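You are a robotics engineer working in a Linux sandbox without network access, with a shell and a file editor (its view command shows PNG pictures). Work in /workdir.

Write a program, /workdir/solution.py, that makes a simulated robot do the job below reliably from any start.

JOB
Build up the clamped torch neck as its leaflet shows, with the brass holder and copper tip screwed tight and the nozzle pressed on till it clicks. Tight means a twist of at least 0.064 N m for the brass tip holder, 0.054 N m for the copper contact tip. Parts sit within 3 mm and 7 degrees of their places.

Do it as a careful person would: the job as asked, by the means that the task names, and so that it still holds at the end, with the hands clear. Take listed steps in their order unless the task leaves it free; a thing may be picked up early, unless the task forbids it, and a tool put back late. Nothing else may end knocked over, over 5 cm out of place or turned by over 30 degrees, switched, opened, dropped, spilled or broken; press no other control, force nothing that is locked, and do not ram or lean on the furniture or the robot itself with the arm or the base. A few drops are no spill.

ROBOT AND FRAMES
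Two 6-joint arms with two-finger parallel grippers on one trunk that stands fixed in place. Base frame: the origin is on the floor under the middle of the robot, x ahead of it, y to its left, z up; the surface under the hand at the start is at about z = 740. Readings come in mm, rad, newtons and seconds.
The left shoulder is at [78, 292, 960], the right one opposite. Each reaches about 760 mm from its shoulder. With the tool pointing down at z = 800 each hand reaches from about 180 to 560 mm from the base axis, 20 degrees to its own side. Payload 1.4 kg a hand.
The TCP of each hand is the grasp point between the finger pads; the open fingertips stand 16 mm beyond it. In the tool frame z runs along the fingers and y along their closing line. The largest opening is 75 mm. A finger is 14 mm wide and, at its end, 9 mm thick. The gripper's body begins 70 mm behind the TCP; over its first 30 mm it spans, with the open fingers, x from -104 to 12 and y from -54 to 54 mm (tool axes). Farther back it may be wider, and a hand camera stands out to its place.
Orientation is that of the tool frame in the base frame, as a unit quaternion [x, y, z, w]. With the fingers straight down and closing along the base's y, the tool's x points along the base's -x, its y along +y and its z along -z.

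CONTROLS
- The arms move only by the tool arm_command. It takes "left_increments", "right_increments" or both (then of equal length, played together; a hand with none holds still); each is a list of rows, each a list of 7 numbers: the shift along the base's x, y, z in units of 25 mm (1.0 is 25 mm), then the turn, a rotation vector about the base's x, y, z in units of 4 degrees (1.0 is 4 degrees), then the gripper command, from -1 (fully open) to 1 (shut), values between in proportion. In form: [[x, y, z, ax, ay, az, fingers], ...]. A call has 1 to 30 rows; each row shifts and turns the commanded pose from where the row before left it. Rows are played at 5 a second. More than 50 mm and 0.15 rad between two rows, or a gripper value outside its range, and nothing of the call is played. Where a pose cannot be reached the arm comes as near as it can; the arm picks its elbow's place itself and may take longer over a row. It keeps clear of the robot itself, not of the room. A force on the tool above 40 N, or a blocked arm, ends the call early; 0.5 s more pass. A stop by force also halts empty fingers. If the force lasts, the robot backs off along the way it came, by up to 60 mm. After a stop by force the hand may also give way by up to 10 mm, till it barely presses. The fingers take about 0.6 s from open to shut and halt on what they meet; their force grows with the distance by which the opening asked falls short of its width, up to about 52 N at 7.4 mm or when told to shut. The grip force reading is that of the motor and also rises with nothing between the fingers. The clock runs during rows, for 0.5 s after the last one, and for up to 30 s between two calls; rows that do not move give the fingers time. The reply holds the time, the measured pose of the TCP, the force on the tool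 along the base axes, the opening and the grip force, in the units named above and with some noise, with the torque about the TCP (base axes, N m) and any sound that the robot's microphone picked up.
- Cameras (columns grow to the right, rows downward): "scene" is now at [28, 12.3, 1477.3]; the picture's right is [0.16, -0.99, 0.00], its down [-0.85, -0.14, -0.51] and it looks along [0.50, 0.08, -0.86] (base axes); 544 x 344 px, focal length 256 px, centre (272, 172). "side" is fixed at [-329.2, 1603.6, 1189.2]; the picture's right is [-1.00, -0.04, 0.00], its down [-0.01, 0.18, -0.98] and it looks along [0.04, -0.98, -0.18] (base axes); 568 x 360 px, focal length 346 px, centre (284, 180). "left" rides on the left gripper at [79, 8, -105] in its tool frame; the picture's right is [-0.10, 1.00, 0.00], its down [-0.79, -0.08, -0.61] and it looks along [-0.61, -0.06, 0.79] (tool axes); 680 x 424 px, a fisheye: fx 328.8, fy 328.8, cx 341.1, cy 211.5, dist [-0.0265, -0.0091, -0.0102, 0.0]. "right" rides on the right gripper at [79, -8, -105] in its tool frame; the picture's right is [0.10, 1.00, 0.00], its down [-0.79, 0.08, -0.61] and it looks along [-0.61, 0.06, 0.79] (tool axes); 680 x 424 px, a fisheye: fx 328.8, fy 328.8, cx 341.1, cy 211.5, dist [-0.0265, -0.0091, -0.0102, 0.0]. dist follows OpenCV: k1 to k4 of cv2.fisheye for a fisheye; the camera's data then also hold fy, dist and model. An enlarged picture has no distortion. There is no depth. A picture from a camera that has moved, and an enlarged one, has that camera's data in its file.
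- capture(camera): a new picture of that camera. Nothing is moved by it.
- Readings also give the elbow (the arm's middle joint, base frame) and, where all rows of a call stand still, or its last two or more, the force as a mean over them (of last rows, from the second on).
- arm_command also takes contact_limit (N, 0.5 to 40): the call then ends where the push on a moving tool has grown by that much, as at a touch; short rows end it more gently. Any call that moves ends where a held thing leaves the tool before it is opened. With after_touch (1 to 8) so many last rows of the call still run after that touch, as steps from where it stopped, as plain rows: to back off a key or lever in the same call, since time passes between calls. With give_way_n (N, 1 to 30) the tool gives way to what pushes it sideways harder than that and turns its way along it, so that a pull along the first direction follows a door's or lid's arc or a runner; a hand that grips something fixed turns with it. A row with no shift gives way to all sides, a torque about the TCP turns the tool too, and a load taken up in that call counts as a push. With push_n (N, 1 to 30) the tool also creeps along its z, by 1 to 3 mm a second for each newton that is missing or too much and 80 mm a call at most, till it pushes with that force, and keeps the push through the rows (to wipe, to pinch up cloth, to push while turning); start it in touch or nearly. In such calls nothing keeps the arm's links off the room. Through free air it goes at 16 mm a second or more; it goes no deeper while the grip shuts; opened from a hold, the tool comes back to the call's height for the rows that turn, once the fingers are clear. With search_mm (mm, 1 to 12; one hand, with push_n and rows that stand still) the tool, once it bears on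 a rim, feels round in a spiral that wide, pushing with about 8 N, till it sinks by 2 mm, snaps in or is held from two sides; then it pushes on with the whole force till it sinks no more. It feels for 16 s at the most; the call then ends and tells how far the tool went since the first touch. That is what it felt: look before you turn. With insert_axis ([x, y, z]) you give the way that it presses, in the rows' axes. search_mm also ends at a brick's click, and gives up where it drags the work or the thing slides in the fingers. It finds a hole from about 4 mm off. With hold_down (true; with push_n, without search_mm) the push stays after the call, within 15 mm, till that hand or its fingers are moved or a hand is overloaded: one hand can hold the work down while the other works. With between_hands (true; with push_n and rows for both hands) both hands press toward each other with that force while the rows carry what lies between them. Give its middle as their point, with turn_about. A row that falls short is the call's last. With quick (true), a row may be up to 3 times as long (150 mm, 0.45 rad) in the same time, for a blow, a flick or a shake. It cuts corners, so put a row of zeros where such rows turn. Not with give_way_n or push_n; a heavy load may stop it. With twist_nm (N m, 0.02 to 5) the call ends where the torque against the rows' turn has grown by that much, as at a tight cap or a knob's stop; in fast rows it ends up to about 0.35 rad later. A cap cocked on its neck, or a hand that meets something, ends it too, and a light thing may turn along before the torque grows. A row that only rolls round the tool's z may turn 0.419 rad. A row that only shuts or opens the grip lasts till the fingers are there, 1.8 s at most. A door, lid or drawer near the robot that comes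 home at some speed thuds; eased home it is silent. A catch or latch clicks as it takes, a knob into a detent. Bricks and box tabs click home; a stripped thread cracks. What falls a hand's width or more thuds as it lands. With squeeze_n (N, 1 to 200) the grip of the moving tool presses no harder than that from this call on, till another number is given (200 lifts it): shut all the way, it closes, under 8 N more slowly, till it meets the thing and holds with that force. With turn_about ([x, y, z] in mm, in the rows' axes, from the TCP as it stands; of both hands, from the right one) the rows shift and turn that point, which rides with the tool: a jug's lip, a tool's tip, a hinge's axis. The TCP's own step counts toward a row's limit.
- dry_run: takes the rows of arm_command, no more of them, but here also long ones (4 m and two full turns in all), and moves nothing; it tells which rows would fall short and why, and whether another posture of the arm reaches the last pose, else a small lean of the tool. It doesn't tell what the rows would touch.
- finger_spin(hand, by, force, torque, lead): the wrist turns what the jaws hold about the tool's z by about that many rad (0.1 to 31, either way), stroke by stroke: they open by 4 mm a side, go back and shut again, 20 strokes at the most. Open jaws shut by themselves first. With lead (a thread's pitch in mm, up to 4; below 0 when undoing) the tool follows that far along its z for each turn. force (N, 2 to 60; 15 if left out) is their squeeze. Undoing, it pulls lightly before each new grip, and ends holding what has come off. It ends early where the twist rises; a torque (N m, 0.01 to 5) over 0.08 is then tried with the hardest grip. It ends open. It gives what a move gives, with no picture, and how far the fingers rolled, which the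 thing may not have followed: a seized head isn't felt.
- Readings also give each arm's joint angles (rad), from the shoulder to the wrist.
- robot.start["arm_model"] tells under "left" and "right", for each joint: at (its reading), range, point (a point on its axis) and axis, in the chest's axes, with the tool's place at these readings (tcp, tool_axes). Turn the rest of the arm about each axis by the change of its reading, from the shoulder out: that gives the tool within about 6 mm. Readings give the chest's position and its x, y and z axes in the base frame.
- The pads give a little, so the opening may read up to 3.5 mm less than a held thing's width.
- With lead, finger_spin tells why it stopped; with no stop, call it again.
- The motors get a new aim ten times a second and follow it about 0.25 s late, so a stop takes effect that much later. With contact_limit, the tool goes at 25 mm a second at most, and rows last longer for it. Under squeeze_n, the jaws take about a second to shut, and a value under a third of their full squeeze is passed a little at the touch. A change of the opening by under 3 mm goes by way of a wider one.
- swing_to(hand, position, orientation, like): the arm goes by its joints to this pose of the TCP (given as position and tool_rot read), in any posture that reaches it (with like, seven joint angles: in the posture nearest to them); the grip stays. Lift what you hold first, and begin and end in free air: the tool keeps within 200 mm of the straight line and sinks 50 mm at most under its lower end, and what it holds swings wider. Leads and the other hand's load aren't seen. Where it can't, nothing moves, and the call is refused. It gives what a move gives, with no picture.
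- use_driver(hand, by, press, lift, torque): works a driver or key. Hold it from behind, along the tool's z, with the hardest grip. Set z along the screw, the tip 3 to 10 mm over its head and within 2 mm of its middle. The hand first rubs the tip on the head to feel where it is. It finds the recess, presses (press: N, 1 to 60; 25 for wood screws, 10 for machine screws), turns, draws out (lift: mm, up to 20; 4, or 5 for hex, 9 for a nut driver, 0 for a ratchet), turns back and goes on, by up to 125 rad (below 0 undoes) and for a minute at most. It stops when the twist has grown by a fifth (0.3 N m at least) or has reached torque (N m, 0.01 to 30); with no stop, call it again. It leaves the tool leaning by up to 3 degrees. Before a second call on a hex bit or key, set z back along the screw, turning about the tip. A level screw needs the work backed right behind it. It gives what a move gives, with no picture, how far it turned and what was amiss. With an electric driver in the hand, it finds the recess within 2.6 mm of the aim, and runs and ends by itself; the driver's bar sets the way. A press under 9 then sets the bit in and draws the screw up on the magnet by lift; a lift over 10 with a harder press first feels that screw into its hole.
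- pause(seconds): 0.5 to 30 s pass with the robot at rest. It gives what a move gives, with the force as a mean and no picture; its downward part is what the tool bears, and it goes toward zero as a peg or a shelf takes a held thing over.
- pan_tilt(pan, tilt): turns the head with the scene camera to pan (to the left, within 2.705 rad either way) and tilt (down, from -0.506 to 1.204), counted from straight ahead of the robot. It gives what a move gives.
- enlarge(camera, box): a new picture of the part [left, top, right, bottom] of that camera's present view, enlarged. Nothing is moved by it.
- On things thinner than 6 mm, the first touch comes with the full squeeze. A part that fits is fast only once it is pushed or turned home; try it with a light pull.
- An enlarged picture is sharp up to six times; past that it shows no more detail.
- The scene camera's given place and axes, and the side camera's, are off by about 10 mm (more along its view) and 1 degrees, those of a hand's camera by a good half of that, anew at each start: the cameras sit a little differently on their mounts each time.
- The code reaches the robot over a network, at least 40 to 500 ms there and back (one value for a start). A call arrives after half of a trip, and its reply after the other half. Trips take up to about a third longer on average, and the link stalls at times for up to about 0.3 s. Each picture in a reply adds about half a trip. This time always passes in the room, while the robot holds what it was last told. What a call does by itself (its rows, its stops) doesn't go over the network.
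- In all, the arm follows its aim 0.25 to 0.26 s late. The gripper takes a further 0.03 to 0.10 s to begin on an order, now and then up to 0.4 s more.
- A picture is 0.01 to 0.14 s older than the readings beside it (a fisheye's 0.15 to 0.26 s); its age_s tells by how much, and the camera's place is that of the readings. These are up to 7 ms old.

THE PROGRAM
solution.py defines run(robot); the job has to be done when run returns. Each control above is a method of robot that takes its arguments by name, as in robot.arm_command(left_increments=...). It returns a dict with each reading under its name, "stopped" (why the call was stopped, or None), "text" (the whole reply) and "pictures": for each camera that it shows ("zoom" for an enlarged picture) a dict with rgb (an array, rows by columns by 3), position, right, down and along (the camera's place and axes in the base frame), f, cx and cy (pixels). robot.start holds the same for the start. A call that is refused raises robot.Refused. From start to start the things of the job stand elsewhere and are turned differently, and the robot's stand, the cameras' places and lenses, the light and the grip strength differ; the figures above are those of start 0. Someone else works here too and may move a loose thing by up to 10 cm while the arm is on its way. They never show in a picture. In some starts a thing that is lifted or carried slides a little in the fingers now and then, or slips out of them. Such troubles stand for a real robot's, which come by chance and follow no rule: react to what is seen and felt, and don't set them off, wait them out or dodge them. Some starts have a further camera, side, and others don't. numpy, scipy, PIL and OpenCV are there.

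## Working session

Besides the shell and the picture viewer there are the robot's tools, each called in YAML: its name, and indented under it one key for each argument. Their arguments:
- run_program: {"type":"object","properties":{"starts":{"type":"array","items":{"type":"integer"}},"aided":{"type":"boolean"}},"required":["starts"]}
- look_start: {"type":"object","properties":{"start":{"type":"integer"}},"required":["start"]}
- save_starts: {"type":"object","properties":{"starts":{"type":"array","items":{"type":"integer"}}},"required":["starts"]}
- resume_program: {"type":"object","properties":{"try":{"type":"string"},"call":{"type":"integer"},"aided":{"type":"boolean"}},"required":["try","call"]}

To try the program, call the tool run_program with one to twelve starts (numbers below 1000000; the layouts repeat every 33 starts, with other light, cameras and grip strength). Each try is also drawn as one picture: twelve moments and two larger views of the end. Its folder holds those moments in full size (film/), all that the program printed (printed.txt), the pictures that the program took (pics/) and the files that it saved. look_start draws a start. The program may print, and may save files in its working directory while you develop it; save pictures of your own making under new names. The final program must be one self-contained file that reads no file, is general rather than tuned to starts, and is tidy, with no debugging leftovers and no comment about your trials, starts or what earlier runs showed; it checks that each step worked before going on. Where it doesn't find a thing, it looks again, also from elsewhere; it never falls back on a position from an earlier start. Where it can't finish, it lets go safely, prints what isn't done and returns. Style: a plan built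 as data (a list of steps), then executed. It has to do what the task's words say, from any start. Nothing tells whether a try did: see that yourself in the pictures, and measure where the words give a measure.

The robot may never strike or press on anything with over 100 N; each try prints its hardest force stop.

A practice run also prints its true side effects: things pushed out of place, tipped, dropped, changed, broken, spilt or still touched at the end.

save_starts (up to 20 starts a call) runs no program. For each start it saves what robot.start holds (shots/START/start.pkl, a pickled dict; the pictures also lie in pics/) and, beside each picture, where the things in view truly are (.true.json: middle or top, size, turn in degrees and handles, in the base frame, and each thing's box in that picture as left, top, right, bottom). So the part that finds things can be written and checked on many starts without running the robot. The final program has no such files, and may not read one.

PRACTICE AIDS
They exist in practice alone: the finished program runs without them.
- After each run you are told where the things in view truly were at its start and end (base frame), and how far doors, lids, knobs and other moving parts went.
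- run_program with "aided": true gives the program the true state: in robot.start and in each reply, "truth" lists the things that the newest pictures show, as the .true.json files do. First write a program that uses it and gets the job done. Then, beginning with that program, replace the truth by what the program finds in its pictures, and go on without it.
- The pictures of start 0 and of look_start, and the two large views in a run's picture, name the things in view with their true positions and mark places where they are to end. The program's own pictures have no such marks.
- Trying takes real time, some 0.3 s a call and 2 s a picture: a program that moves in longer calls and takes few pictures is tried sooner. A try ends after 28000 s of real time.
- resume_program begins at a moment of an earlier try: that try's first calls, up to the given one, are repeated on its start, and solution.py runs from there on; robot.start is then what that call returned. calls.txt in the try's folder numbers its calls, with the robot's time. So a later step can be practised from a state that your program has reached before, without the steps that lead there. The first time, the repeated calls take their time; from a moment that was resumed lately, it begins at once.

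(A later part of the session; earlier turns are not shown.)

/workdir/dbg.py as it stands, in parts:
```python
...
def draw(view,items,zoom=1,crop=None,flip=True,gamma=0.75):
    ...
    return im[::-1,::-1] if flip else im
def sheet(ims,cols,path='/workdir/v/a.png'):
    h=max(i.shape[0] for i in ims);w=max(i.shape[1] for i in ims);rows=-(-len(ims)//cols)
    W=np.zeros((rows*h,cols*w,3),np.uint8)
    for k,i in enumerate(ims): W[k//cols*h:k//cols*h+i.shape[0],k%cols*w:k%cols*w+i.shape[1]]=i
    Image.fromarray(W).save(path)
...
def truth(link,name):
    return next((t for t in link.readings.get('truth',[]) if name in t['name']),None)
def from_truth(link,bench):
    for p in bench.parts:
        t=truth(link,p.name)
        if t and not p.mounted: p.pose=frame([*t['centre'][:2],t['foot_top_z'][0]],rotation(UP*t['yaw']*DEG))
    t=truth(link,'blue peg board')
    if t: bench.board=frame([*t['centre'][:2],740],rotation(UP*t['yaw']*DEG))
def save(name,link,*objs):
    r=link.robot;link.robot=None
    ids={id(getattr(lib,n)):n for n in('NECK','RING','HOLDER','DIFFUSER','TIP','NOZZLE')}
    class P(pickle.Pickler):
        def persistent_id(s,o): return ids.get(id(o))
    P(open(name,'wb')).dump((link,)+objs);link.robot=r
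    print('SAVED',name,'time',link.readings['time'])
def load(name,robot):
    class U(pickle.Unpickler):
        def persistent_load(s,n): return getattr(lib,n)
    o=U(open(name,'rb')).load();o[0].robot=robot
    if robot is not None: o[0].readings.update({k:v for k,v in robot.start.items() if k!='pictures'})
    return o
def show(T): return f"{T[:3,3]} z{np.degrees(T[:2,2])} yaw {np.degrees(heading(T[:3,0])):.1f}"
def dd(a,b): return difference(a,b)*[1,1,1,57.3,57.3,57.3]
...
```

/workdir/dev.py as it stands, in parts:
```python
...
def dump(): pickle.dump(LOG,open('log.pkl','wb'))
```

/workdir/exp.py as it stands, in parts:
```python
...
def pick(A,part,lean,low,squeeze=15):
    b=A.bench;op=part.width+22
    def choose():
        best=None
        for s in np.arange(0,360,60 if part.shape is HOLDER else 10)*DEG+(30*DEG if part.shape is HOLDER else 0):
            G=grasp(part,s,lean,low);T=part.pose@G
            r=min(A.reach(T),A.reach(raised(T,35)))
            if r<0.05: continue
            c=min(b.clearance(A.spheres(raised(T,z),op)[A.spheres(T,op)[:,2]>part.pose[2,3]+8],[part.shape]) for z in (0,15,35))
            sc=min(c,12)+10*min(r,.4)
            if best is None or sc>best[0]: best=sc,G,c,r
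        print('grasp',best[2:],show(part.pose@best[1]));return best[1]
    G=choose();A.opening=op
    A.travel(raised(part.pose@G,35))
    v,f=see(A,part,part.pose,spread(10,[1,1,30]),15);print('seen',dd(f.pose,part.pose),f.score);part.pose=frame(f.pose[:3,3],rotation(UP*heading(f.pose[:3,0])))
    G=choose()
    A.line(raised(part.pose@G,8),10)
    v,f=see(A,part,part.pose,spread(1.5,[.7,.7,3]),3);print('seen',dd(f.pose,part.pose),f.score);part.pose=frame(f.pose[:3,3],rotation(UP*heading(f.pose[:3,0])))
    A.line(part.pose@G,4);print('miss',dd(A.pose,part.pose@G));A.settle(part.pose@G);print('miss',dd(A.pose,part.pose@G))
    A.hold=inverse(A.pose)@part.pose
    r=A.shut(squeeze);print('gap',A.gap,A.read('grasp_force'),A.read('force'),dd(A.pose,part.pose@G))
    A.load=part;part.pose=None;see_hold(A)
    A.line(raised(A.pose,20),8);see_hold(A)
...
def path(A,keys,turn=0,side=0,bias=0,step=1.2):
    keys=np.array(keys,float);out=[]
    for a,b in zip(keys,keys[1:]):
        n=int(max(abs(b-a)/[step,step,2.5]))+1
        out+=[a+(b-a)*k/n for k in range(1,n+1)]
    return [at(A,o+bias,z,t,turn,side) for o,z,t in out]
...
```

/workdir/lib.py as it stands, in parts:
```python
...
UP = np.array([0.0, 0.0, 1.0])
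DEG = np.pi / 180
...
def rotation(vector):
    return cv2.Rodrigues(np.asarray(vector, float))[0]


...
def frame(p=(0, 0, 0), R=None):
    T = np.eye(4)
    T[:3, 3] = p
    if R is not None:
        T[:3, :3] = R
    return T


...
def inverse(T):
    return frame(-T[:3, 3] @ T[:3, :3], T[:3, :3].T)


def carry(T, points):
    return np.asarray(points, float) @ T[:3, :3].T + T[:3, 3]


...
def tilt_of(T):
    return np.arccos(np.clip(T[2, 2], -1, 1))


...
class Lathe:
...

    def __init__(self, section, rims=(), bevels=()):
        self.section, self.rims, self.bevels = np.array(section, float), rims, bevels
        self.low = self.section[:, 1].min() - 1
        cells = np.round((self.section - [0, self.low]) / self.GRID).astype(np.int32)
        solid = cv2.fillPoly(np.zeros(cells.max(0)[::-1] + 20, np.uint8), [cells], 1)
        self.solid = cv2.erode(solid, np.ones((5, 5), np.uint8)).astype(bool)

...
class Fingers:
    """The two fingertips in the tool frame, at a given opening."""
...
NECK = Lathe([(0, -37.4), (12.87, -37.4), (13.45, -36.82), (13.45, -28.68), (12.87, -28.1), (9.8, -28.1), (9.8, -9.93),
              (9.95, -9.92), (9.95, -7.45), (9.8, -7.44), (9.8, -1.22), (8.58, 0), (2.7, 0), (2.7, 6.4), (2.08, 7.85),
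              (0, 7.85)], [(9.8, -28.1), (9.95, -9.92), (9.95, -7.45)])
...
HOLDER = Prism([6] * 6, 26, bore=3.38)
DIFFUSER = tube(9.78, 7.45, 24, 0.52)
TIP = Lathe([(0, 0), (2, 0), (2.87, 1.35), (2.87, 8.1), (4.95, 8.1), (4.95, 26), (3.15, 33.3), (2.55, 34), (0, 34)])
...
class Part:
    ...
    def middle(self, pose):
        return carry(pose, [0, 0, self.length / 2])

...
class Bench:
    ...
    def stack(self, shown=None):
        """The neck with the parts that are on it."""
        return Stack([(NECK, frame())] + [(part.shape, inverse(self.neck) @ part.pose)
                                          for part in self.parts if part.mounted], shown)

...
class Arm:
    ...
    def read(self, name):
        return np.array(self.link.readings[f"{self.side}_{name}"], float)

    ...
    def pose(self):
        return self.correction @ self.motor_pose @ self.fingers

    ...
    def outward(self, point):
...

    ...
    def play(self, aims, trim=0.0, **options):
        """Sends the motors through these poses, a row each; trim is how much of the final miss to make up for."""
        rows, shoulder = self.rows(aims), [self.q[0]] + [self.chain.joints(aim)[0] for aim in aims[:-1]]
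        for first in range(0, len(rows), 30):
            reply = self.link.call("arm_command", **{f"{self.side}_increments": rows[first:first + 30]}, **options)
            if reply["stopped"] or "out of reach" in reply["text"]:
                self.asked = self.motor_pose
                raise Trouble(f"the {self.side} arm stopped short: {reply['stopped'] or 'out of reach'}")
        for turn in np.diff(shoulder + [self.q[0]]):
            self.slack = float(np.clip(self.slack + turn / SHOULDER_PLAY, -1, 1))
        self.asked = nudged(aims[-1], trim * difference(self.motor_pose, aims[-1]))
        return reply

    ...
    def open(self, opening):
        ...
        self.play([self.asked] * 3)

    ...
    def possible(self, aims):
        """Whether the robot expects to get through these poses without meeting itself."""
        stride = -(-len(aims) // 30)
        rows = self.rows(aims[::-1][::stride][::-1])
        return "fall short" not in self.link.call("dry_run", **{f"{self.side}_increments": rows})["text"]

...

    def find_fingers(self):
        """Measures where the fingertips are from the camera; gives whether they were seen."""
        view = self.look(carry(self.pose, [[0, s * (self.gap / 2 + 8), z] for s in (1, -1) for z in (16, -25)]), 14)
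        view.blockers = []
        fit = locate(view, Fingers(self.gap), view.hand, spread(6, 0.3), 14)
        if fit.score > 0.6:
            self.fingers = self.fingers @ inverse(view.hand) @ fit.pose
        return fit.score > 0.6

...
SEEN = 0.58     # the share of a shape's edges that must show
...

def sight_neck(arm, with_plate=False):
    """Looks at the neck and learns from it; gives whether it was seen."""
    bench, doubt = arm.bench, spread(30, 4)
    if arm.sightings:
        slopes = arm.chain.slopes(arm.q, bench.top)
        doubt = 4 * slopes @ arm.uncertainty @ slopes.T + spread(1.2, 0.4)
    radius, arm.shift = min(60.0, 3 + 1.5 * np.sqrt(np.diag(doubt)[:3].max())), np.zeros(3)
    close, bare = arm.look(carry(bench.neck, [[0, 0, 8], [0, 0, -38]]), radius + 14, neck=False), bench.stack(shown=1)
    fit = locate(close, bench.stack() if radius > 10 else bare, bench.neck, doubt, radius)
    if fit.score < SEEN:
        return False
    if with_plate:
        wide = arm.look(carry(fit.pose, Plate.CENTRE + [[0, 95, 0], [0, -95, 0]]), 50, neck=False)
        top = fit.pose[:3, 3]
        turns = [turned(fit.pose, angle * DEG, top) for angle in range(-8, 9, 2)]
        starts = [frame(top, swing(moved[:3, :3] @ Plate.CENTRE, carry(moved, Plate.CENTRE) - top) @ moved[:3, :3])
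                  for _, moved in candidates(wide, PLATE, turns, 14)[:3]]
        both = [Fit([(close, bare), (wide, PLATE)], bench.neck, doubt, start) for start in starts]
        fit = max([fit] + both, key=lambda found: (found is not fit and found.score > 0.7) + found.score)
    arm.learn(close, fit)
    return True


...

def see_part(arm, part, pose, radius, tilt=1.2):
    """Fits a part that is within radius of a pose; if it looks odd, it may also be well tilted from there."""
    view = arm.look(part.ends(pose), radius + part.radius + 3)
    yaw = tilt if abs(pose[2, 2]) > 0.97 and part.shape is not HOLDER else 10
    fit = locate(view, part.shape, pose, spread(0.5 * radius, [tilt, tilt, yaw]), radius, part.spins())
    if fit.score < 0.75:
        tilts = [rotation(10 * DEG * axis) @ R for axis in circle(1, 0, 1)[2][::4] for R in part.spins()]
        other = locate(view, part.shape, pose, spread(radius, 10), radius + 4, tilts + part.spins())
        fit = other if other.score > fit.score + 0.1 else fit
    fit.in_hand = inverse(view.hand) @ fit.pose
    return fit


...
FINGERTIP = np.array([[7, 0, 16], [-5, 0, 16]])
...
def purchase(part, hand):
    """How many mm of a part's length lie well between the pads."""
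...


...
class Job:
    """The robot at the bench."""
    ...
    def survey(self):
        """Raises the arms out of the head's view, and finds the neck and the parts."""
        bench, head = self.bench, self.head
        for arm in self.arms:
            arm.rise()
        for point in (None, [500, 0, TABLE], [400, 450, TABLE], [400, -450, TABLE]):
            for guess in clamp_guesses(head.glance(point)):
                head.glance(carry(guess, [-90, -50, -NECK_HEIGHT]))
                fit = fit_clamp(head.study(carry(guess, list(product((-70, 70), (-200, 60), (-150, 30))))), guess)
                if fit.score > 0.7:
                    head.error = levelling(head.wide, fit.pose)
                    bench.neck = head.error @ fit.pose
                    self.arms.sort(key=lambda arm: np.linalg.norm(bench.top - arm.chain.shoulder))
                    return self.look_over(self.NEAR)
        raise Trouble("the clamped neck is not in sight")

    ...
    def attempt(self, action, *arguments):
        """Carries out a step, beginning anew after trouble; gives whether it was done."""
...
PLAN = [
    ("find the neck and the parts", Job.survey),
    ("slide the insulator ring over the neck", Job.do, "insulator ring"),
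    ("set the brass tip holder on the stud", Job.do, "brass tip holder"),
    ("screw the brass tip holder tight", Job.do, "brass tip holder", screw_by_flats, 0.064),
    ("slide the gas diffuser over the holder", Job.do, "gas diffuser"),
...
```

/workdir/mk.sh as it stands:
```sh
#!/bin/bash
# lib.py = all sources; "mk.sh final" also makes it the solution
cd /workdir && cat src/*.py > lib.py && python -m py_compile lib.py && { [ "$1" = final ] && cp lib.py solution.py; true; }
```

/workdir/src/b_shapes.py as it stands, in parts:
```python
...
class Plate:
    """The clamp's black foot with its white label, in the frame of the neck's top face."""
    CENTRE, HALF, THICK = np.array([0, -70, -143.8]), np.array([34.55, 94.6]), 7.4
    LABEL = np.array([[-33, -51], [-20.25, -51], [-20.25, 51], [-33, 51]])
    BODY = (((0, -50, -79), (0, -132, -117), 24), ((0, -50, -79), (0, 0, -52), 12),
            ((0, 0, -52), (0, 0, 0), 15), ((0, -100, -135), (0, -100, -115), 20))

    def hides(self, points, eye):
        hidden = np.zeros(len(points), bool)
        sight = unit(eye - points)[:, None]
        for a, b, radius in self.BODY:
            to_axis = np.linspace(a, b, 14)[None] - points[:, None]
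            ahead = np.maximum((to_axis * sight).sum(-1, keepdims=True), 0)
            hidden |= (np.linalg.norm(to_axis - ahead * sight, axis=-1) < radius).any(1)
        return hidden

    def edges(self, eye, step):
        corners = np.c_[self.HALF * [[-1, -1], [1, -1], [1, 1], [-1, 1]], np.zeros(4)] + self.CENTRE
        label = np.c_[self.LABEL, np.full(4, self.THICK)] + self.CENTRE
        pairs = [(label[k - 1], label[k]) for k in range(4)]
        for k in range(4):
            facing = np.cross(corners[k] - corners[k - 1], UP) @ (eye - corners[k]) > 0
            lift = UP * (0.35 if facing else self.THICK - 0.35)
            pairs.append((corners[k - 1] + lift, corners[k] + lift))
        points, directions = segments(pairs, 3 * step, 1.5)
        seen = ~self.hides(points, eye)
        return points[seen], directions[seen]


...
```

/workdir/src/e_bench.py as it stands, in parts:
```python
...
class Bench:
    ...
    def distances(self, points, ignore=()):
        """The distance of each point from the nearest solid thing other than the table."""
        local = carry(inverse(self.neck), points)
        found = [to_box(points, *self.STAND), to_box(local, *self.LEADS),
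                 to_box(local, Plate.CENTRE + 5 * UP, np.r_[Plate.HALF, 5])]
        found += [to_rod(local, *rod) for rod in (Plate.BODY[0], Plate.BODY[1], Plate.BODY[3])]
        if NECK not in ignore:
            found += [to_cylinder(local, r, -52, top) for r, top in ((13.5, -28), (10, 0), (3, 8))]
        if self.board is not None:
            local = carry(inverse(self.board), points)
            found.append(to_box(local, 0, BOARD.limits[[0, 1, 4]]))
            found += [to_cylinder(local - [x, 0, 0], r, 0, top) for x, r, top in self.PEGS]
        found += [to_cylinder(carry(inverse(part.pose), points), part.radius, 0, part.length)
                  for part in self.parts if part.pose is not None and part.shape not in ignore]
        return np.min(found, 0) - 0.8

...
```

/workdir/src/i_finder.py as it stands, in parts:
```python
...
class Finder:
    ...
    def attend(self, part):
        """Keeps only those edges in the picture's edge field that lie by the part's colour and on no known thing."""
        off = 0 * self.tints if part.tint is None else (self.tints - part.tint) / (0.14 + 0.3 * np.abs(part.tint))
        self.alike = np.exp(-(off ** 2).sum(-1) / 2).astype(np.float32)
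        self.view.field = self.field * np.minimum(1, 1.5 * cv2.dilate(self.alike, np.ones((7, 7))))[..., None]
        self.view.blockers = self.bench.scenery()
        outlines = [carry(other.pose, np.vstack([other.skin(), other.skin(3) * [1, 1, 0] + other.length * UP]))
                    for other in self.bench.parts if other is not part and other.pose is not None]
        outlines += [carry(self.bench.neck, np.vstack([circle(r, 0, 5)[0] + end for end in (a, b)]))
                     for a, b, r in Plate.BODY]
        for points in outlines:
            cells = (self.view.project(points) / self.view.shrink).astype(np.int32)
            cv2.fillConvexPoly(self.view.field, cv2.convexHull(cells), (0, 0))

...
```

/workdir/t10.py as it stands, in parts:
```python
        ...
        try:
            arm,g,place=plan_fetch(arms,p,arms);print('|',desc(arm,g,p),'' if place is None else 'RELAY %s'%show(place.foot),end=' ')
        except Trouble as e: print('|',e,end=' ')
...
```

```bash
cd /workdir && cat > devrun.py <<'E'
"""Development wrapper: logs what lib does. solution.py = 'from devrun import *'."""
from dbg import *
import lib,time,builtins,traceback
IMS=[];S={'n':0,'job':None,'t0':time.time()}
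LOG=open('log.txt','w') if os.getcwd()!='/workdir' else None
def log(*a):
    j=S['job'];print('[%d %.0fs]'%(S['n'],j.link.readings['time'] if j else 0),*a,file=LOG,flush=True)
def both(*a): builtins.print(*a);log(*a)
lib.print=lambda *a:(log if str(a[0]).startswith('Done') else both)(*a)
def wrap(owner,name,after=None,before=None):
    f=getattr(owner,name)
    def g(*a,**k):
        if before: before(*a,**k)
        r=f(*a,**k)
        if after: after(r,*a,**k)
        return r
    setattr(owner,name,g)
def tr(part):
    t=truth(S['job'].link,part.name);return t and (t['centre'],t['yaw'],t['tilt'],t['foot_top_z'])
def keep(tag,view,items):
    im=np.ascontiguousarray(draw(view,items));im=cv2.resize(im,None,fx=.5,fy=.5,interpolation=cv2.INTER_AREA)
    cv2.putText(im,'%d %s'%(S['n'],tag),(2,12),0,.4,(255,255,0));os.makedirs('ims',exist_ok=True);Image.fromarray(im).save('ims/%04d.png'%S['n'])
def counted(self,control,**k):
    S['n']+=1
wrap(lib.Link,'call',before=counted,after=lambda r,self,control,**k:[log('  !!',control,l) for l in r['text'].split('\n') if l.startswith(('heard','stop')) or 'fall short' in l or 'out of reach' in l])
wrap(lib.Arm,'look',lambda v,*a,**k:S.update(view=v))
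wrap(lib.Arm,'learn',before=lambda arm,v,f:(log('  neck',arm.side[0],dd(f.pose,arm.bench.neck),'%.2f'%f.score,f.count),keep('neck %.2f'%f.score,v,[(arm.bench.stack(1),f.pose)])))
wrap(lib,'sight_neck',lambda r,arm,*a,**k:r or (log('  NECK NOT SEEN'),keep('NO neck',S['view'],[(NECK,arm.bench.neck)])))
wrap(lib.Arm,'find_fingers',lambda r,arm:(log('  fingers',r,dd(arm.fingers,frame())),keep('fingers',S['view'],[(Fingers(arm.gap),S['view'].pose@inverse(arm.mount)@arm.fingers)])))
wrap(lib,'see_part',lambda f,arm,part,pose,*a:(log('  see',part.name,'held' if arm.load else 'on' if part.mounted else 'loose',dd(f.pose,pose),'%.2f'%f.score,f.count,'| rel',f.pose[:3,3]-arm.bench.top,'gap',arm.gap,tr(part)),keep('%s %.2f'%(part.name[-6:],f.score),S['view'],[(part.shape,f.pose)])))
def desc(arm,g,part):
    h=inverse(g.foot)@g.hand;lean=np.degrees(np.arctan2(-h[2,0],-h[2,2]));tips=carry(h,FINGERTIP)
    return f"{arm.side[0]} c{g.cost:.0f} l{lean:.0f} lo{tips[:,2].min():.0f} o{g.opening-2*part.radius:.0f} p{purchase(part,h):.0f} {show(g.hand)}"
wrap(lib,'plan_fetch',lambda r,arms,part,*a:log(' plan',part.name,desc(r[0],r[1],part),r[2] and 'RELAY '+show(r[2].foot)))
def foot(arm):
    top=arm.bench.top;Rr=rotation(-arm.outward(top)*UP);P=arm.pose@arm.hold
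    return np.r_[Rr@(P[:3,3]-top),np.degrees((Rr@P[:3,2])[:2])]
wrap(lib.Arm,'follow',lambda r,arm,poses,*a,**k:arm.load and np.linalg.norm(foot(arm)[:2])<15 and log('   foot',foot(arm),'miss',dd(arm.pose,poses[-1])[:3],'F',arm.read('force')))
wrap(lib.Arm,'shut',lambda r,arm,sq:S.get('w') or log('  shut gap',arm.gap,arm.read('grasp_force'),'miss',dd(arm.pose,arm.aim)[:3],'F',arm.read('force')))
wrap(lib.Arm,'travel',lambda r,arm,*a:log('  travel',arm.side[0],arm.q,'shift',arm.shift))
wrap(lib.Job,'look_over',lambda r,job,*a:[log(' found',p.name,p.pose is not None and (p.middle(p.pose),round(tilt_of(p.pose)/DEG)),tr(p)) for p in job.bench.parts if not p.mounted])
wrap(lib.Finder,'find',lambda r,F,part,*a:log('  merit',part.name,'%.2f'%r[0]))
wrap(lib.Wrench,'stroke',lambda r,w,start,*a,**k:(S.update(w=0),log('  stroke %.0f..%.0f'%(start/DEG,w.angle/DEG),np.array(r[0]),r[1],np.array(S['g']),'miss',S['m'])),lambda *a,**k:S.update(w=1,g=[]))
wrap(lib.Wrench,'turn',lambda r,w,*a,**k:S.get('w') and (S['g'].append(w.arm.gap),S.update(m=dd(w.arm.pose,w.arm.aim)[:3])))
wrap(lib.Wrench,'__init__',lambda r,w,*a,**k:log(' wrench lean',w.lean))
wrap(lib.Job,'__init__',lambda r,job,robot:S.update(job=job))
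def snapshot(job,*step):
    k=[tuple(s[1:]) for s in lib.PLAN].index(step) if step in [tuple(s[1:]) for s in lib.PLAN] else 99
    r,w=job.link.robot,getattr(job.head,'wide',None);job.link.robot=job.head.wide=None
    ids={id(getattr(lib,n)):n for n in('NECK','RING','HOLDER','DIFFUSER','TIP','NOZZLE')}
    class P(pickle.Pickler):
        def persistent_id(s,o): return ids.get(id(o))
    P(open('step%d.pkl'%k,'wb')).dump((job.link,job,S['n']));job.link.robot,job.head.wide=r,w
    log('STEP',k,'real %.0f'%(time.time()-S['t0']))
wrap(lib.Job,'attempt',before=snapshot)
def run(robot,resume=None,steps=None):
    if resume:
        link,job,S['n']=load(resume,robot);S['job']=job
    else: job=lib.Job(robot)
    try:
        for k in steps or range(len(lib.PLAN)):
            if not job.attempt(*lib.PLAN[k][1:]):
                both('NOT DONE',lib.PLAN[k][0]);job.attempt(lib.Job.recover);job.attempt(lib.Job.rest);return
        both('ALL DONE real %.0f s, %d calls'%(time.time()-S['t0'],S['n']))
    except Exception: both(traceback.format_exc())
E
cat > solution.py <<'E'
import sys; sys.path.insert(0,'/workdir')
import devrun
def run(robot): devrun.run(robot)
E
cat > ims.py <<'E'
import sys,glob
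from dbg import *
d=sys.argv[1] if not sys.argv[1].isdigit() else None
if d is None: d=sorted(glob.glob('runs/*_start'+sys.argv[1]))[-1]
lo,hi=map(int,sys.argv[2:4]) if len(sys.argv)>3 else (0,9999)
f=[x for x in sorted(glob.glob(d+'/ims/*.png')) if lo<=int(x[-8:-4])<=hi][:24]
ims=[np.asarray(Image.open(x))[:300] for x in f];sheet(ims,min(4,len(ims)));print(len(f))
E
sed -i 's/^WORKING_LEANS = .*/WORKING_LEANS = (45, 38, 30, 20, 52, 60, 68, 76)/; s/^OTHER_LEANS = .*/OTHER_LEANS = (10, 0, -15, -30, -45, -60, 90, 105, 120, 135)/' src/j_grasp.py && ./mk.sh && python -c "import devrun" && python t10.py 12 18
```

```text
12 r D513 | r c5 l38 lo1 o14 p8  | r c5 l90 lo9 o14 p13 RELAY [ 314.02 -160.5   746.  ] z[57.3  0. ] yaw 116.6 | r c3 l45 lo11 o14 p10  | r c0 l45 lo11 o14 p10  | r c1 l45 lo16 o14 p29  39.4s
18 l D500 | l c1 l45 lo1 o14 p8  | l c9 l68 lo9 o14 p12  | l c0 l45 lo4 o14 p14  | l c0 l45 lo11 o14 p10  | l c1 l45 lo16 o14 p29  14.0s
```

run_program:
  starts: [0]
  aided: true

```text
start 0: the program ran to its end; ended at 282 s after 213 calls; force stops 0; side effects: none; picture: runs/033_start0/film.png
truly, at the start (base frame, mm): insulator ring middle [408.0, 93.0, 746.0], turned -136.0 degrees; gas diffuser middle [459.0, 75.0, 752.0], turned -45.0 degrees; brass tip holder middle [443.0, -22.0, 765.0], turned -133.0 degrees; copper contact tip middle [357.0, -93.0, 757.0], turned 73.0 degrees; conical nozzle middle [393.0, 172.0, 778.0], turned 147.0 degrees; yellow control lead middle [407.0, -370.0, 745.0]; blue peg board middle [421.0, -129.0, 753.0], turned -94.0 degrees; yellow plug middle [523.0, -340.0, 749.0], turned -90.0 degrees; black power lead middle [408.0, -505.0, 746.0]; yellow plug middle [523.0, -400.0, 749.0], turned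 -90.0 degrees; black plug middle [523.0, -475.0, 751.0], turned -90.0 degrees; black plug middle [523.0, -535.0, 751.0], turned -90.0 degrees
truly, at the end (base frame, mm): insulator ring middle [556.0, -25.0, 861.0], turned -107.0 degrees; gas diffuser middle [459.0, 75.0, 752.0], turned -45.0 degrees; brass tip holder middle [443.0, -22.0, 765.0], turned -133.0 degrees; copper contact tip middle [357.0, -93.0, 757.0], turned 73.0 degrees; conical nozzle middle [393.0, 172.0, 778.0], turned 147.0 degrees
Trouble: the insulator ring cannot be made out between the fingers.
Trouble: the insulator ring cannot be made out between the fingers.
Trouble: the insulator ring is not on the neck.
Trouble: no grip has been found for the insulator ring.
Trouble: no grip has been found for the insulator ring.
Trouble: no grip has been found for the insulator ring.
NOT DONE slide the insulator ring over the neck
```

```bash
cd /workdir && cut -c1-200 runs/033_start0/log.txt | head -120; python ims.py 0 40 200
```

```text
[0 0s] STEP 0 real 0
[19 10s]   merit insulator ring 1.00
[19 10s]   merit copper contact tip 0.99
[19 10s]   merit brass tip holder 0.84
[19 10s]   merit nozzle 0.87
[19 10s]   merit gas diffuser 0.88
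[19 10s]  found insulator ring (array([404.7 ,  88.27, 745.96]), 0) ([408.0, 93.0, 746.0], -136.0, 0, [740.0, 752.0])
[19 10s]  found copper contact tip (array([353.88, -99.01, 757.01]), 0) ([357.0, -93.0, 757.0], 73.0, 0, [740.0, 774.0])
[19 10s]  found brass tip holder (array([440.25, -27.75, 765.  ]), 0) ([443.0, -22.0, 765.0], -133.0, 0, [752.0, 778.0])
[19 10s]  found nozzle (array([389.  , 167.85, 778.04]), 0) ([393.0, 172.0, 778.0], 147.0, 0, [740.0, 816.0])
[19 10s]  found gas diffuser (array([455.65,  70.23, 752.02]), 1) ([459.0, 75.0, 752.0], -45.0, 0, [740.0, 764.0])
[19 10s] STEP 1 real 20
[19 10s]  plan insulator ring r c1 l45 lo1 o14 p8 [397.9   88.31 757.05] z[40.33 -0.12] yaw -179.8 None
[21 22s]   travel r [ 0.5   0.72  0.9   1.26  1.57 -0.  ] shift [0. 0. 0.]
[23 22s]   neck r [ -1.16  -0.33 -18.73  -2.21   2.55   2.02] 0.92 780
[25 27s]   travel r [ 0.5   0.62  1.35  0.71  1.57 -0.03] shift [-0.26  0.19 -0.82]
[27 27s]   neck r [ 7.11  2.88  0.69 -0.25  0.61 -0.59] 0.89 768
[29 32s]   travel r [ 0.35  0.48  1.34  0.99  1.37 -0.49] shift [-0.51  0.07  0.3 ]
[31 32s]   neck r [-4.32  3.56 -0.53  0.3   0.68  0.29] 0.93 749
[33 37s]   travel r [0.64 0.46 1.37 0.97 1.78 0.41] shift [-0.58  0.43 -0.  ]
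[35 37s]   neck r [-1.54  1.8  -0.44 -0.25  0.89 -0.14] 0.85 773
[37 44s]   travel r [ 0.4   0.78  1.04  0.79  1.2  -0.53] shift [ 0.27 -0.01 -0.22]
[38 44s]   neck r [ 0.67  2.66  1.8   0.25  0.02 -0.06] 0.95 447
[39 44s]   fingers True [-1.76  3.81  7.66 -0.09 -0.24 -0.02]
[41 49s]   travel r [0.59 0.76 1.04 0.81 1.96 0.46] shift [-0.12 -0.36 -0.6 ]
[42 49s]   neck r [-0.41  4.9  -0.24  0.25  0.12  0.03] 0.87 444
[44 52s]   travel r [0.72 0.91 0.9  0.92 2.43 0.92] shift [ 0.16 -0.49 -0.54]
[45 52s]   neck r [ 0.22 -0.99  1.1  -0.26  0.04  0.01] 0.88 442
[47 58s]   travel r [ 0.49  0.55  1.54  0.26  1.57 -0.03] shift [0.09 0.06 0.67]
[48 58s]   neck r [-1.23  0.89 -0.51 -0.01 -0.12  0.16] 0.88 442
[50 64s]   travel r [ 0.27  0.94  0.86  0.93  0.71 -0.99] shift [ 0.19 -0.31  0.02]
[51 64s]   neck r [ 0.69  0.    0.77  0.66  0.01 -0.14] 0.83 442
[53 72s]   travel r [1.01 0.86 1.51 0.35 2.22 0.81] shift [0. 0. 0.]
[54 72s]   see insulator ring loose [-1.68  0.92  0.04  0.47  0.04 -0.  ] 0.85 375 | rel [-151.43  118.93 -143.  ] gap 42.9 ([408.0, 93.0, 746.0], -136.0, 0, [740.0, 752.0])
[54 72s]  plan insulator ring r c1 l45 lo1 o14 p8 [397.85  88.27 757.06] z[40.51  0.01] yaw -180.0 None
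[57 76s]   see insulator ring loose [-1.17  0.15  0.5   0.2   0.33 -0.  ] 0.82 370 | rel [-150.91  118.18 -142.5 ] gap 42.9 ([408.0, 93.0, 746.0], -136.0, 0, [740.0, 752.0])
[61 82s]   shut gap 26.7 51.5 miss [0.86 0.25 0.14] F [-0.8 -1.6  1.2]
[63 84s]   see insulator ring held [-1.37  0.22  0.24  0.15  0.33 -0.  ] 0.94 293 | rel [-151.28  118.04 -110.33] gap 26.7 ([407.0, 93.0, 778.0], -136.0, 0, [772.0, 784.0])
[65 90s]   travel r [ 0.49  0.69  1.27  0.46  1.57 -0.03] shift [0. 0. 0.]
[66 90s]   neck r [-0.06  0.68  0.05 -0.03  0.05 -0.02] 0.88 442
[67 90s]   see insulator ring held [ 0.09  0.23 -0.07  0.04  0.17  0.  ] 0.92 293 | rel [-0.82  0.63 29.92] gap 26.7 ([555.0, -25.0, 918.0], -107.0, 1, [912.0, 925.0])
[68 93s]    foot [ 0.26 -0.02 15.9  -0.19 -0.15] miss [ 0.21  0.04 -0.12] F [ 0.5 -0.8  1.5]
[69 93s]   neck r [-0.14  0.68  0.32 -0.05  0.05 -0.03] 0.88 441
[70 93s]   see insulator ring held [0.38 0.26 0.9  0.04 0.01 0.  ] 0.91 294 | rel [ 0.86  0.2  17.57] gap 26.7 ([557.0, -25.0, 905.0], -107.0, 1, [899.0, 912.0])
[71 96s]    foot [ 0.41 -0.02  9.31  0.01 -0.14] miss [0.4  0.12 0.31] F [-5.7 -4.2 -0.7]
[72 98s]    foot [ -2.61   0.33   6.31 -14.5    0.05] miss [ 0.7   0.76 -1.63] F [ 3.6  2.1 -0.3]
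[73 98s]   neck r [-0.21  1.16  0.89  0.02 -0.22  0.17] 0.92 416
[74 98s]   see insulator ring held [ 0.02  0.08 -0.07  0.    0.09  0.21] 0.92 294 | rel [-2.27 -1.33  5.31] gap 26.7 ([552.0, -27.0, 894.0], -106.0, 15, [883.0, 905.0])
[75 101s]    foot [ -4.16  -0.18   3.44 -14.4   -0.05] miss [-0.38 -0.43 -0.48] F [ 4.7  1.8 -1.7]
[76 105s]    foot [ 0.24 -0.12 -8.29 -1.24  0.29] miss [-0.1  -0.08  0.68] F [-2.3 -1.5  0.1]
[77 108s]    foot [ -0.23  -0.56 -26.64  -0.26   0.01] miss [-0.01 -0.63  1.34] F [0.  0.3 1.4]
[78 108s]   see insulator ring held [-0.11  0.38  0.58  0.1   0.12  0.  ] 0.00 0 | rel [ -0.04  -0.22 -26.06] gap 26.7 ([556.0, -25.0, 863.0], -107.0, 1, [857.0, 869.0])
[79 108s]   see insulator ring held [ 2.99  2.4  -0.03  0.    0.    0.  ] 0.00 0 | rel [  3.05   1.8  -26.67] gap 26.7 ([556.0, -25.0, 863.0], -107.0, 1, [857.0, 869.0])
[79 108s] Trouble: the insulator ring cannot be made out between the fingers.
[80 113s]    foot [ 0.93 -0.25 10.02 -0.17 -0.06] miss [ 0.5   0.87 -2.05] F [ 0.5  0.5 -1.2]
[82 117s]   travel r [0.8  1.06 1.14 0.24 1.78 0.17] shift [0. 0. 0.]
[83 117s]   see insulator ring held [-0.2   0.69 -0.16  0.09  0.01  0.  ] 0.92 293 | rel [ -59.97  149.4  -106.86] gap 26.7 ([500.0, 123.0, 781.0], -106.0, 0, [775.0, 787.0])
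[98 136s]  plan insulator ring r c2 l45 lo1 o14 p8 [488.01 116.62 757.06] z[35.1  20.24] yaw -150.0 None
[100 140s]   travel r [0.81 0.97 1.35 0.12 1.78 0.17] shift [0. 0. 0.]
[101 140s]   see insulator ring loose [ 3.8   2.37 -0.33  0.06  0.18  0.  ] 0.86 374 | rel [ -56.69  152.17 -143.33] gap 42.9 ([502.0, 125.0, 746.0], -106.0, 0, [740.0, 752.0])
[101 140s]  plan insulator ring r c2 l45 lo1 o14 p8 [488.01 116.62 757.06] z[35.1  20.24] yaw -150.0 None
[104 144s]   see insulator ring loose [-0.16  0.31 -0.65  0.09  0.15 -0.  ] 0.76 372 | rel [ -60.66  150.12 -143.65] gap 42.9 ([502.0, 125.0, 746.0], -106.0, 0, [740.0, 752.0])
[110 152s]   shut gap 27.0 52.4 miss [ 0.7  -0.32  0.51] F [-1.7 -1.4  1.3]
[112 154s]   see insulator ring held [-2.17 -1.06  0.61  0.18  0.26 -0.  ] 0.94 303 | rel [ -64.35  147.3  -112.93] gap 27.0 ([500.0, 123.0, 773.0], -106.0, 1, [767.0, 780.0])
[114 159s]   travel r [ 0.49  0.7   1.25  0.48  1.57 -0.04] shift [0. 0. 0.]
[115 159s]   neck r [ 0.55  0.92 -0.33 -0.08  0.15 -0.01] 0.88 443
[116 159s]   see insulator ring held [ 0.56  0.01 -1.38 -0.08  0.23  0.  ] 0.86 309 | rel [-1.54 -0.69 27.66] gap 27.0 ([554.0, -26.0, 915.0], -107.0, 0, [909.0, 922.0])
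[117 162s]    foot [-0.71 -0.05 15.97  0.27  0.16] miss [-0.54 -0.3  -0.01] F [1.9 1.  0.7]
[118 162s]   neck r [-0.67  0.6   0.07 -0.05  0.03 -0.04] 0.88 441
[119 162s]   see insulator ring held [-0.07  0.5  -0.07  0.09 -0.04 -0.  ] 0.91 309 | rel [-0.22  0.46 15.92] gap 27.0 ([555.0, -25.0, 904.0], -107.0, 0, [898.0, 910.0])
[120 165s]    foot [ 0.06  0.77 10.06 -0.11 -0.19] miss [-0.31  0.64  1.05] F [0.4 1.4 0.4]
[121 166s]    foot [ -3.11   0.3    6.22 -14.53  -0.04] miss [ 0.29  0.49 -1.73] F [ 4.9  3.1 -1.5]
[122 166s]   neck r [ 0.04  0.4   0.91 -0.02 -0.29  0.09] 0.93 415
[123 166s]   see insulator ring held [0.37 0.1  0.11 0.03 0.   0.13] 0.92 308 | rel [-2.6  -1.22  5.47] gap 27.0 ([552.0, -27.0, 894.0], -106.0, 15, [883.0, 905.0])
[124 169s]    foot [ -4.06   0.51   3.26 -14.53  -0.13] miss [-0.64  0.2  -0.7 ] F [1.5 1.1 0.9]
[125 173s]    foot [ 0.6   0.3  -7.93 -1.59 -0.07] miss [-0.04  0.27  1.03] F [-2.4 -1.2 -0.1]
[126 176s]    foot [  0.41   0.37 -26.25  -0.17   0.09] miss [0.12 0.51 1.74] F [-0.8 -0.1  0.2]
[127 176s]   see insulator ring held [ 0.24  0.04  0.71  0.04 -0.08 -0.  ] 0.00 0 | rel [  0.42   0.57 -25.54] gap 27.0 ([556.0, -25.0, 864.0], -107.0, 0, [858.0, 870.0])
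[128 176s]   see insulator ring held [ 0.15 -0.06  0.59 -0.04 -0.04 -0.  ] 0.00 0 | rel [  0.33   0.46 -25.66] gap 27.0 ([556.0, -25.0, 864.0], -107.0, 0, [858.0, 870.0])
[128 176s] Trouble: the insulator ring cannot be made out between the fingers.
[129 180s]    foot [ 0.33  1.45 10.52 -0.17  0.09] miss [-0.09  0.43 -1.56] F [-2.9 -2.9 -1.7]
[131 185s]   travel r [0.79 1.05 1.14 0.25 1.77 0.16] shift [0. 0. 0.]
[132 185s]   see insulator ring held [ 0.37  0.44  0.5   0.09 -0.01 -0.  ] 0.92 308 | rel [ -59.4   147.53 -105.37] gap 27.0 ([499.0, 121.0, 783.0], -106.0, 0, [777.0, 789.0])
[147 205s]  plan insulator ring r c5 l45 lo1 o14 p8 [488.01 116.62 757.06] z[35.09 20.24] yaw -150.0 None
[149 208s]   travel r [0.81 0.97 1.35 0.12 1.77 0.17] shift [0. 0. 0.]
[150 208s]   see insulator ring loose [ 5.01  2.78 -0.62  0.13  0.19 -0.  ] 0.83 374 | rel [ -55.48  152.58 -143.62] gap 42.8 ([503.0, 125.0, 746.0], -106.0, 0, [740.0, 752.0])
[150 208s]  plan insulator ring r c5 l45 lo1 o14 p8 [488.01 116.62 757.06] z[35.09 20.24] yaw -150.0 None
[153 212s]   see insulator ring loose [-0.39 -0.12 -0.23  0.07  0.18 -0.  ] 0.77 371 | rel [ -60.88  149.68 -143.23] gap 42.8 ([503.0, 125.0, 746.0], -106.0, 0, [740.0, 752.0])
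[157 219s]   shut gap 27.2 52.1 miss [0.45 0.99 0.17] F [-1.9 -0.8  0.5]
[159 221s]   see insulator ring held [-1.64 -0.78 -0.02 -0.01  0.38  0.  ] 0.96 301 | rel [ -62.01  148.04 -110.88] gap 27.2 ([502.0, 124.0, 776.0], -107.0, 0, [770.0, 782.0])
[161 226s]   travel r [ 0.49  0.69  1.26  0.47  1.57 -0.03] shift [0. 0. 0.]
[162 226s]   neck r [ 1.32  0.49  0.91  0.05  0.02 -0.  ] 0.89 444
[163 226s]   see insulator ring held [ 0.64  0.44 -4.73 -0.05  0.3  -0.  ] 0.92 324 | rel [-1.98  0.67 24.19] gap 27.2 ([554.0, -25.0, 912.0], -107.0, 0, [906.0, 918.0])
[164 229s]    foot [-0.62  0.25 14.02  0.06 -0.08] miss [-0.64 -0.08 -1.98] F [2.2 1.  1.1]
[165 229s]   neck r [ 0.26  0.47  0.97  0.02  0.04 -0.01] 0.88 441
[166 229s]   see insulator ring held [ 0.54  0.17  0.62 -0.    0.04  0.  ] 0.95 324 | rel [ 0.83 -0.32 14.24] gap 27.2 ([556.0, -26.0, 902.0], -107.0, 0, [896.0, 909.0])
[167 232s]    foot [ 0.18 -0.09 10.28  0.16  0.03] miss [0.26 0.05 1.29] F [-0.2  0.   1.4]
[168 234s]    foot [ -3.12   0.4    6.21 -14.88  -0.13] miss [ 0.15  0.47 -1.8 ] F [ 3.3  3.1 -0.5]
[169 234s]   neck r [ 0.34  0.03 -0.01  0.13 -0.25 -0.01] 0.92 414
[170 234s]   see insulator ring held [ 0.37 -0.17 -0.09 -0.03  0.04 -0.04] 0.94 324 | rel [-2.55 -1.01  6.44] gap 27.2 ([551.0, -27.0, 895.0], -106.0, 15, [884.0, 906.0])
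[171 237s]    foot [ -4.05   0.73   4.34 -14.7   -0.09] miss [-0.77  0.36  0.36] F [0.  0.4 1.2]
[172 241s]    foot [ 0.78  0.51 -8.75 -0.93  0.23] miss [0.16 0.77 0.26] F [-7.  -3.4  0. ]
[173 244s]    foot [ -0.44  -1.24 -26.87   0.1    0.3 ] miss [ 0.18 -1.17  1.14] F [0.6 0.3 1.2]
[174 244s]   see insulator ring held [-0.73 -0.02  0.83  0.19  0.05 -0.  ] 0.96 104 | rel [ -0.52  -1.32 -26.04] gap 27.2 ([555.0, -25.0, 863.0], -107.0, 0, [857.0, 869.0])
[177 248s]   neck r [ 0.13  0.89  0.83  0.01 -0.01 -0.01] 0.90 320
[178 248s]   see insulator ring on [ -1.64  -1.07  -3.72  10.36 -15.16   0.15] 0.39 229 | rel [ -1.64  -1.07 -31.72] gap 42.8 ([556.0, -25.0, 861.0], -107.0, 0, [855.0, 867.0])
[181 253s]   travel r [ 0.5   0.56  1.65  0.31  1.57 -0.04] shift [ 0.22 -0.34 -0.09]
[182 253s]   neck r [-0.17  0.38 -2.12  0.06  0.05 -0.01] 0.91 321
[183 253s]   see insulator ring on [-2.2   3.78  1.8  13.51 12.1   0.42] 0.43 48 | rel [ -2.2    3.78 -26.2 ] gap 42.8 ([556.0, -25.0, 861.0], -107.0, 0, [855.0, 867.0])
[186 259s]   travel r [ 0.32  0.72  1.35  0.61  1.1  -0.69] shift [-0.38  0.16  0.77]
[187 259s]   neck r [ 0.7   0.46  0.58  0.07 -0.01 -0.02] 0.78 322
[188 259s]   see insulator ring on [-1.97 -2.14 -5.33 12.45 -4.57  0.75] 0.33 192 | rel [ -1.97  -2.14 -33.33] gap 42.8 ([556.0, -25.0, 861.0], -107.0, 0, [855.0, 867.0])
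[191 266s]   travel r [0.67 0.71 1.37 0.59 2.04 0.61] shift [ 0.05  0.02 -0.12]
[192 266s]   neck r [ 1.13 -0.32  0.2   0.08 -0.12  0.05] 0.86 322
[193 266s]   see insulator ring on [ -1.95  -0.08  -5.35   1.78 -18.18  -0.58] 0.36 187 | rel [ -1.95  -0.08 -33.35] gap 42.8 ([556.0, -25.0, 861.0], -107.0, 0, [855.0, 867.0])
[193 266s] Trouble: the insulator ring is not on the neck.
[197 278s]   travel r [0.   0.   0.89 1.5  1.57 0.01] shift [-0.72 -0.19 -0.19]
[213 278s]   merit insulator ring 0.61
[213 278s]   merit copper contact tip 0.99
[213 278s]   merit brass tip holder 0.86
24
```

View /workdir/v/a.png

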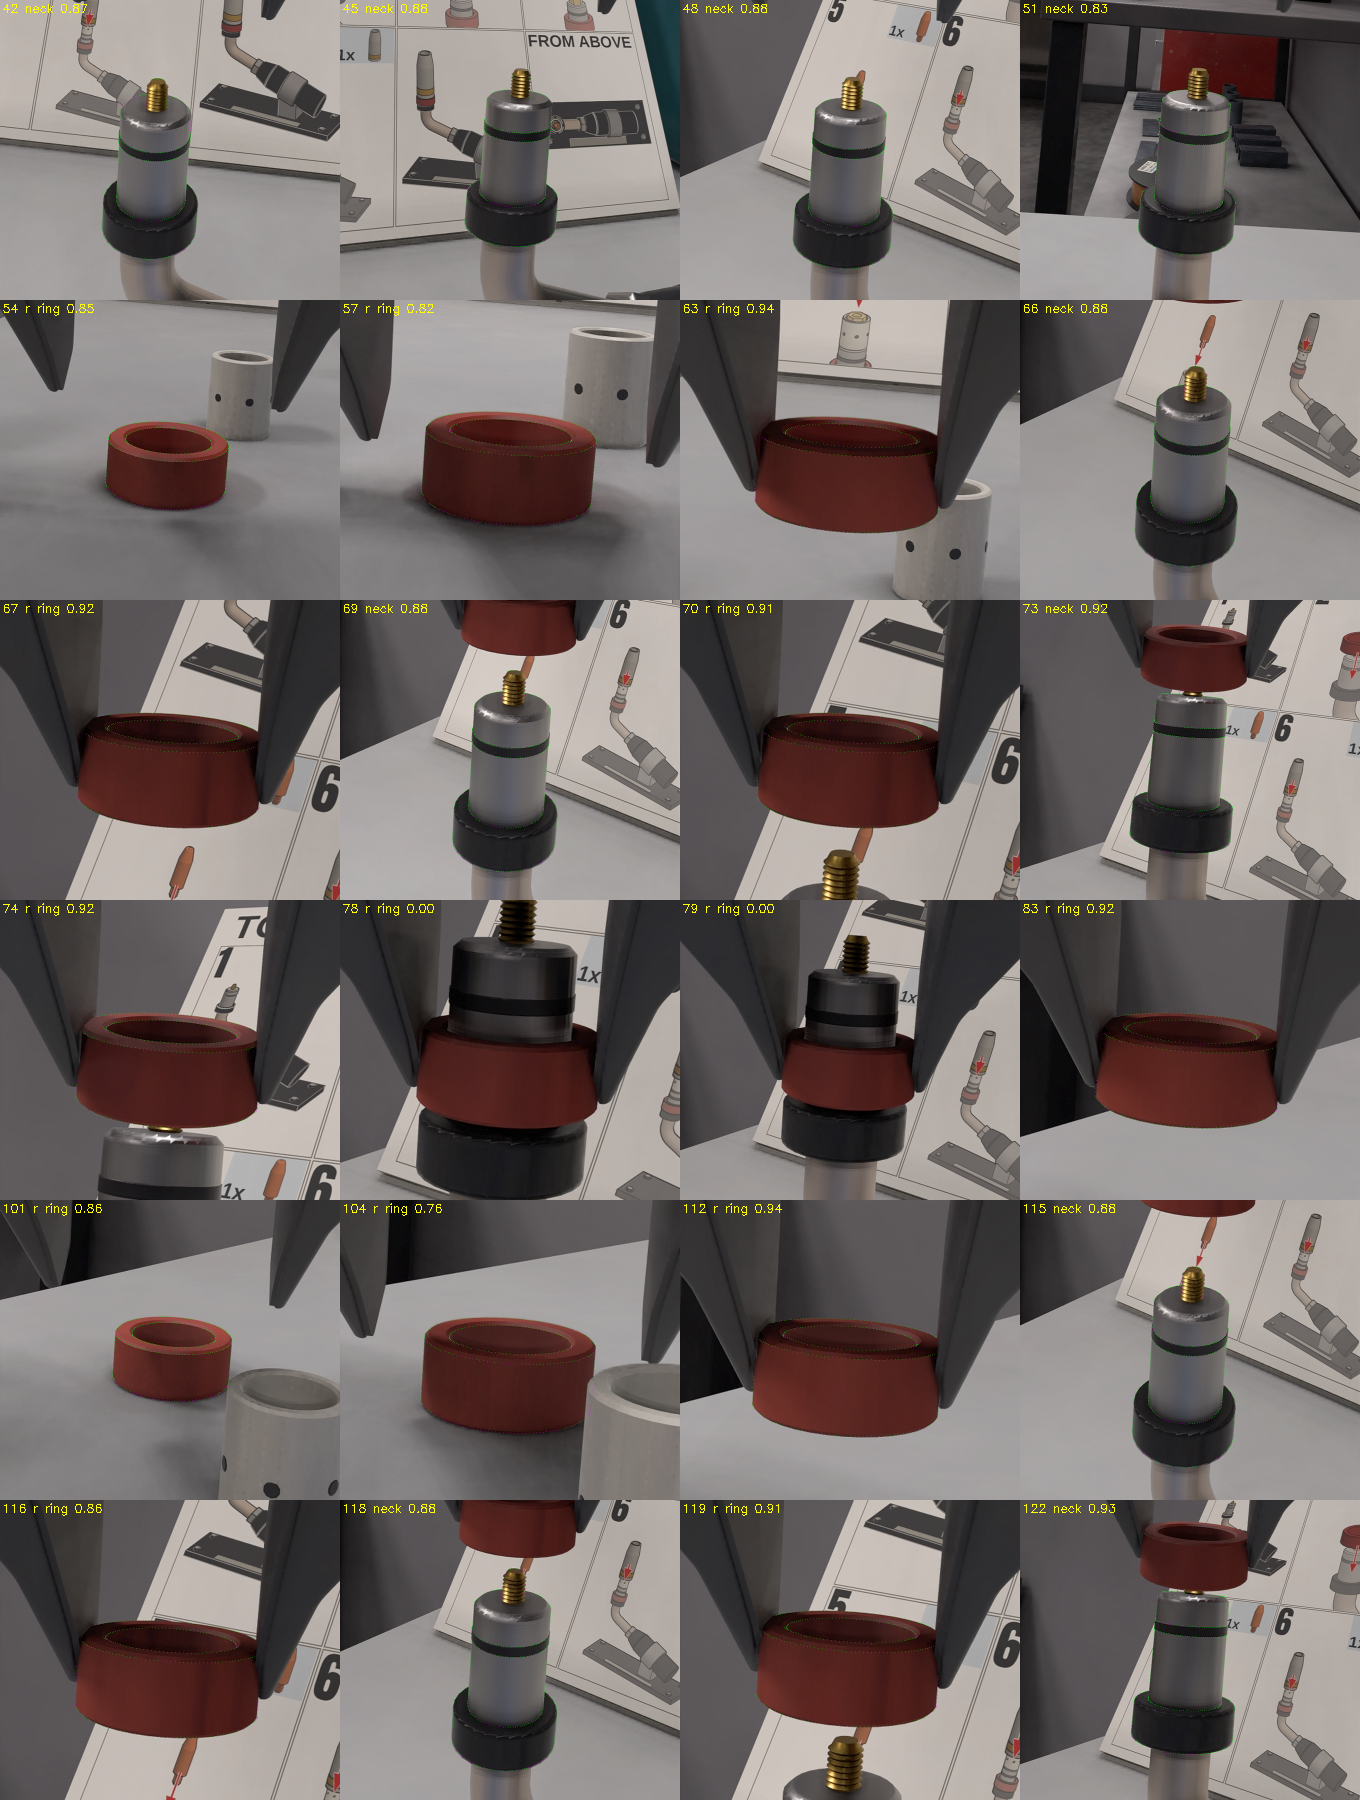

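```bash
cd /workdir && python - <<'E'
p='src/b_shapes.py';s=open(p).read()
s=s.replace('''    BODY = (((0, -50, -79), (0, -132, -117), 24), ((0, -50, -79), (0, 0, -52), 12),
            ((0, 0, -52), (0, 0, 0), 15), ((0, -100, -135), (0, -100, -115), 20))

    def hides(self, points, eye):''','''    BODY = (((0, -50, -79), (0, -132, -117), 24), ((0, -50, -79), (0, 0, -52), 12), ((0, -100, -135), (0, -100, -115), 20))
    WITH_NECK = BODY + (((0, 0, -52), (0, 0, 0), 15),)

    def hides(self, points, eye, rods=BODY):''').replace("for a, b, radius in self.BODY:","for a, b, radius in rods:")
s=s.replace('''3 * step, 1.5)
        seen = ~self.hides(points, eye)''','''3 * step, 1.5)
        seen = ~self.hides(points, eye, self.WITH_NECK)''')
open(p,'w').write(s)
p='src/e_bench.py';s=open(p).read()
s=s.replace("(Plate.BODY[0], Plate.BODY[1], Plate.BODY[3])","Plate.BODY")
open(p,'w').write(s)
p='src/i_finder.py';s=open(p).read()
s=s.replace("in Plate.BODY]","in Plate.WITH_NECK]")
open(p,'w').write(s)
E
./mk.sh; cat > lg.sh <<'E'
#!/bin/bash
# lg.sh START [from to] [grep pattern]: part of the last log of that start
f=$(ls -d /workdir/runs/*_start$1 | tail -1)/log.txt
awk -v a=${2:-0} -v b=${3:-99999} '{n=substr($1,2)+0} n>=a&&n<=b' $f | grep -E "${4:-.}" | sed -E 's/ +/ /g; s/\[ /[/g; s/ \]/]/g; s/\.0([],])/\1/g; s/insulator |brass tip |copper contact |gas //' | cut -c1-${W:-170}
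E
chmod +x lg.sh
```

```text
(no output)
```

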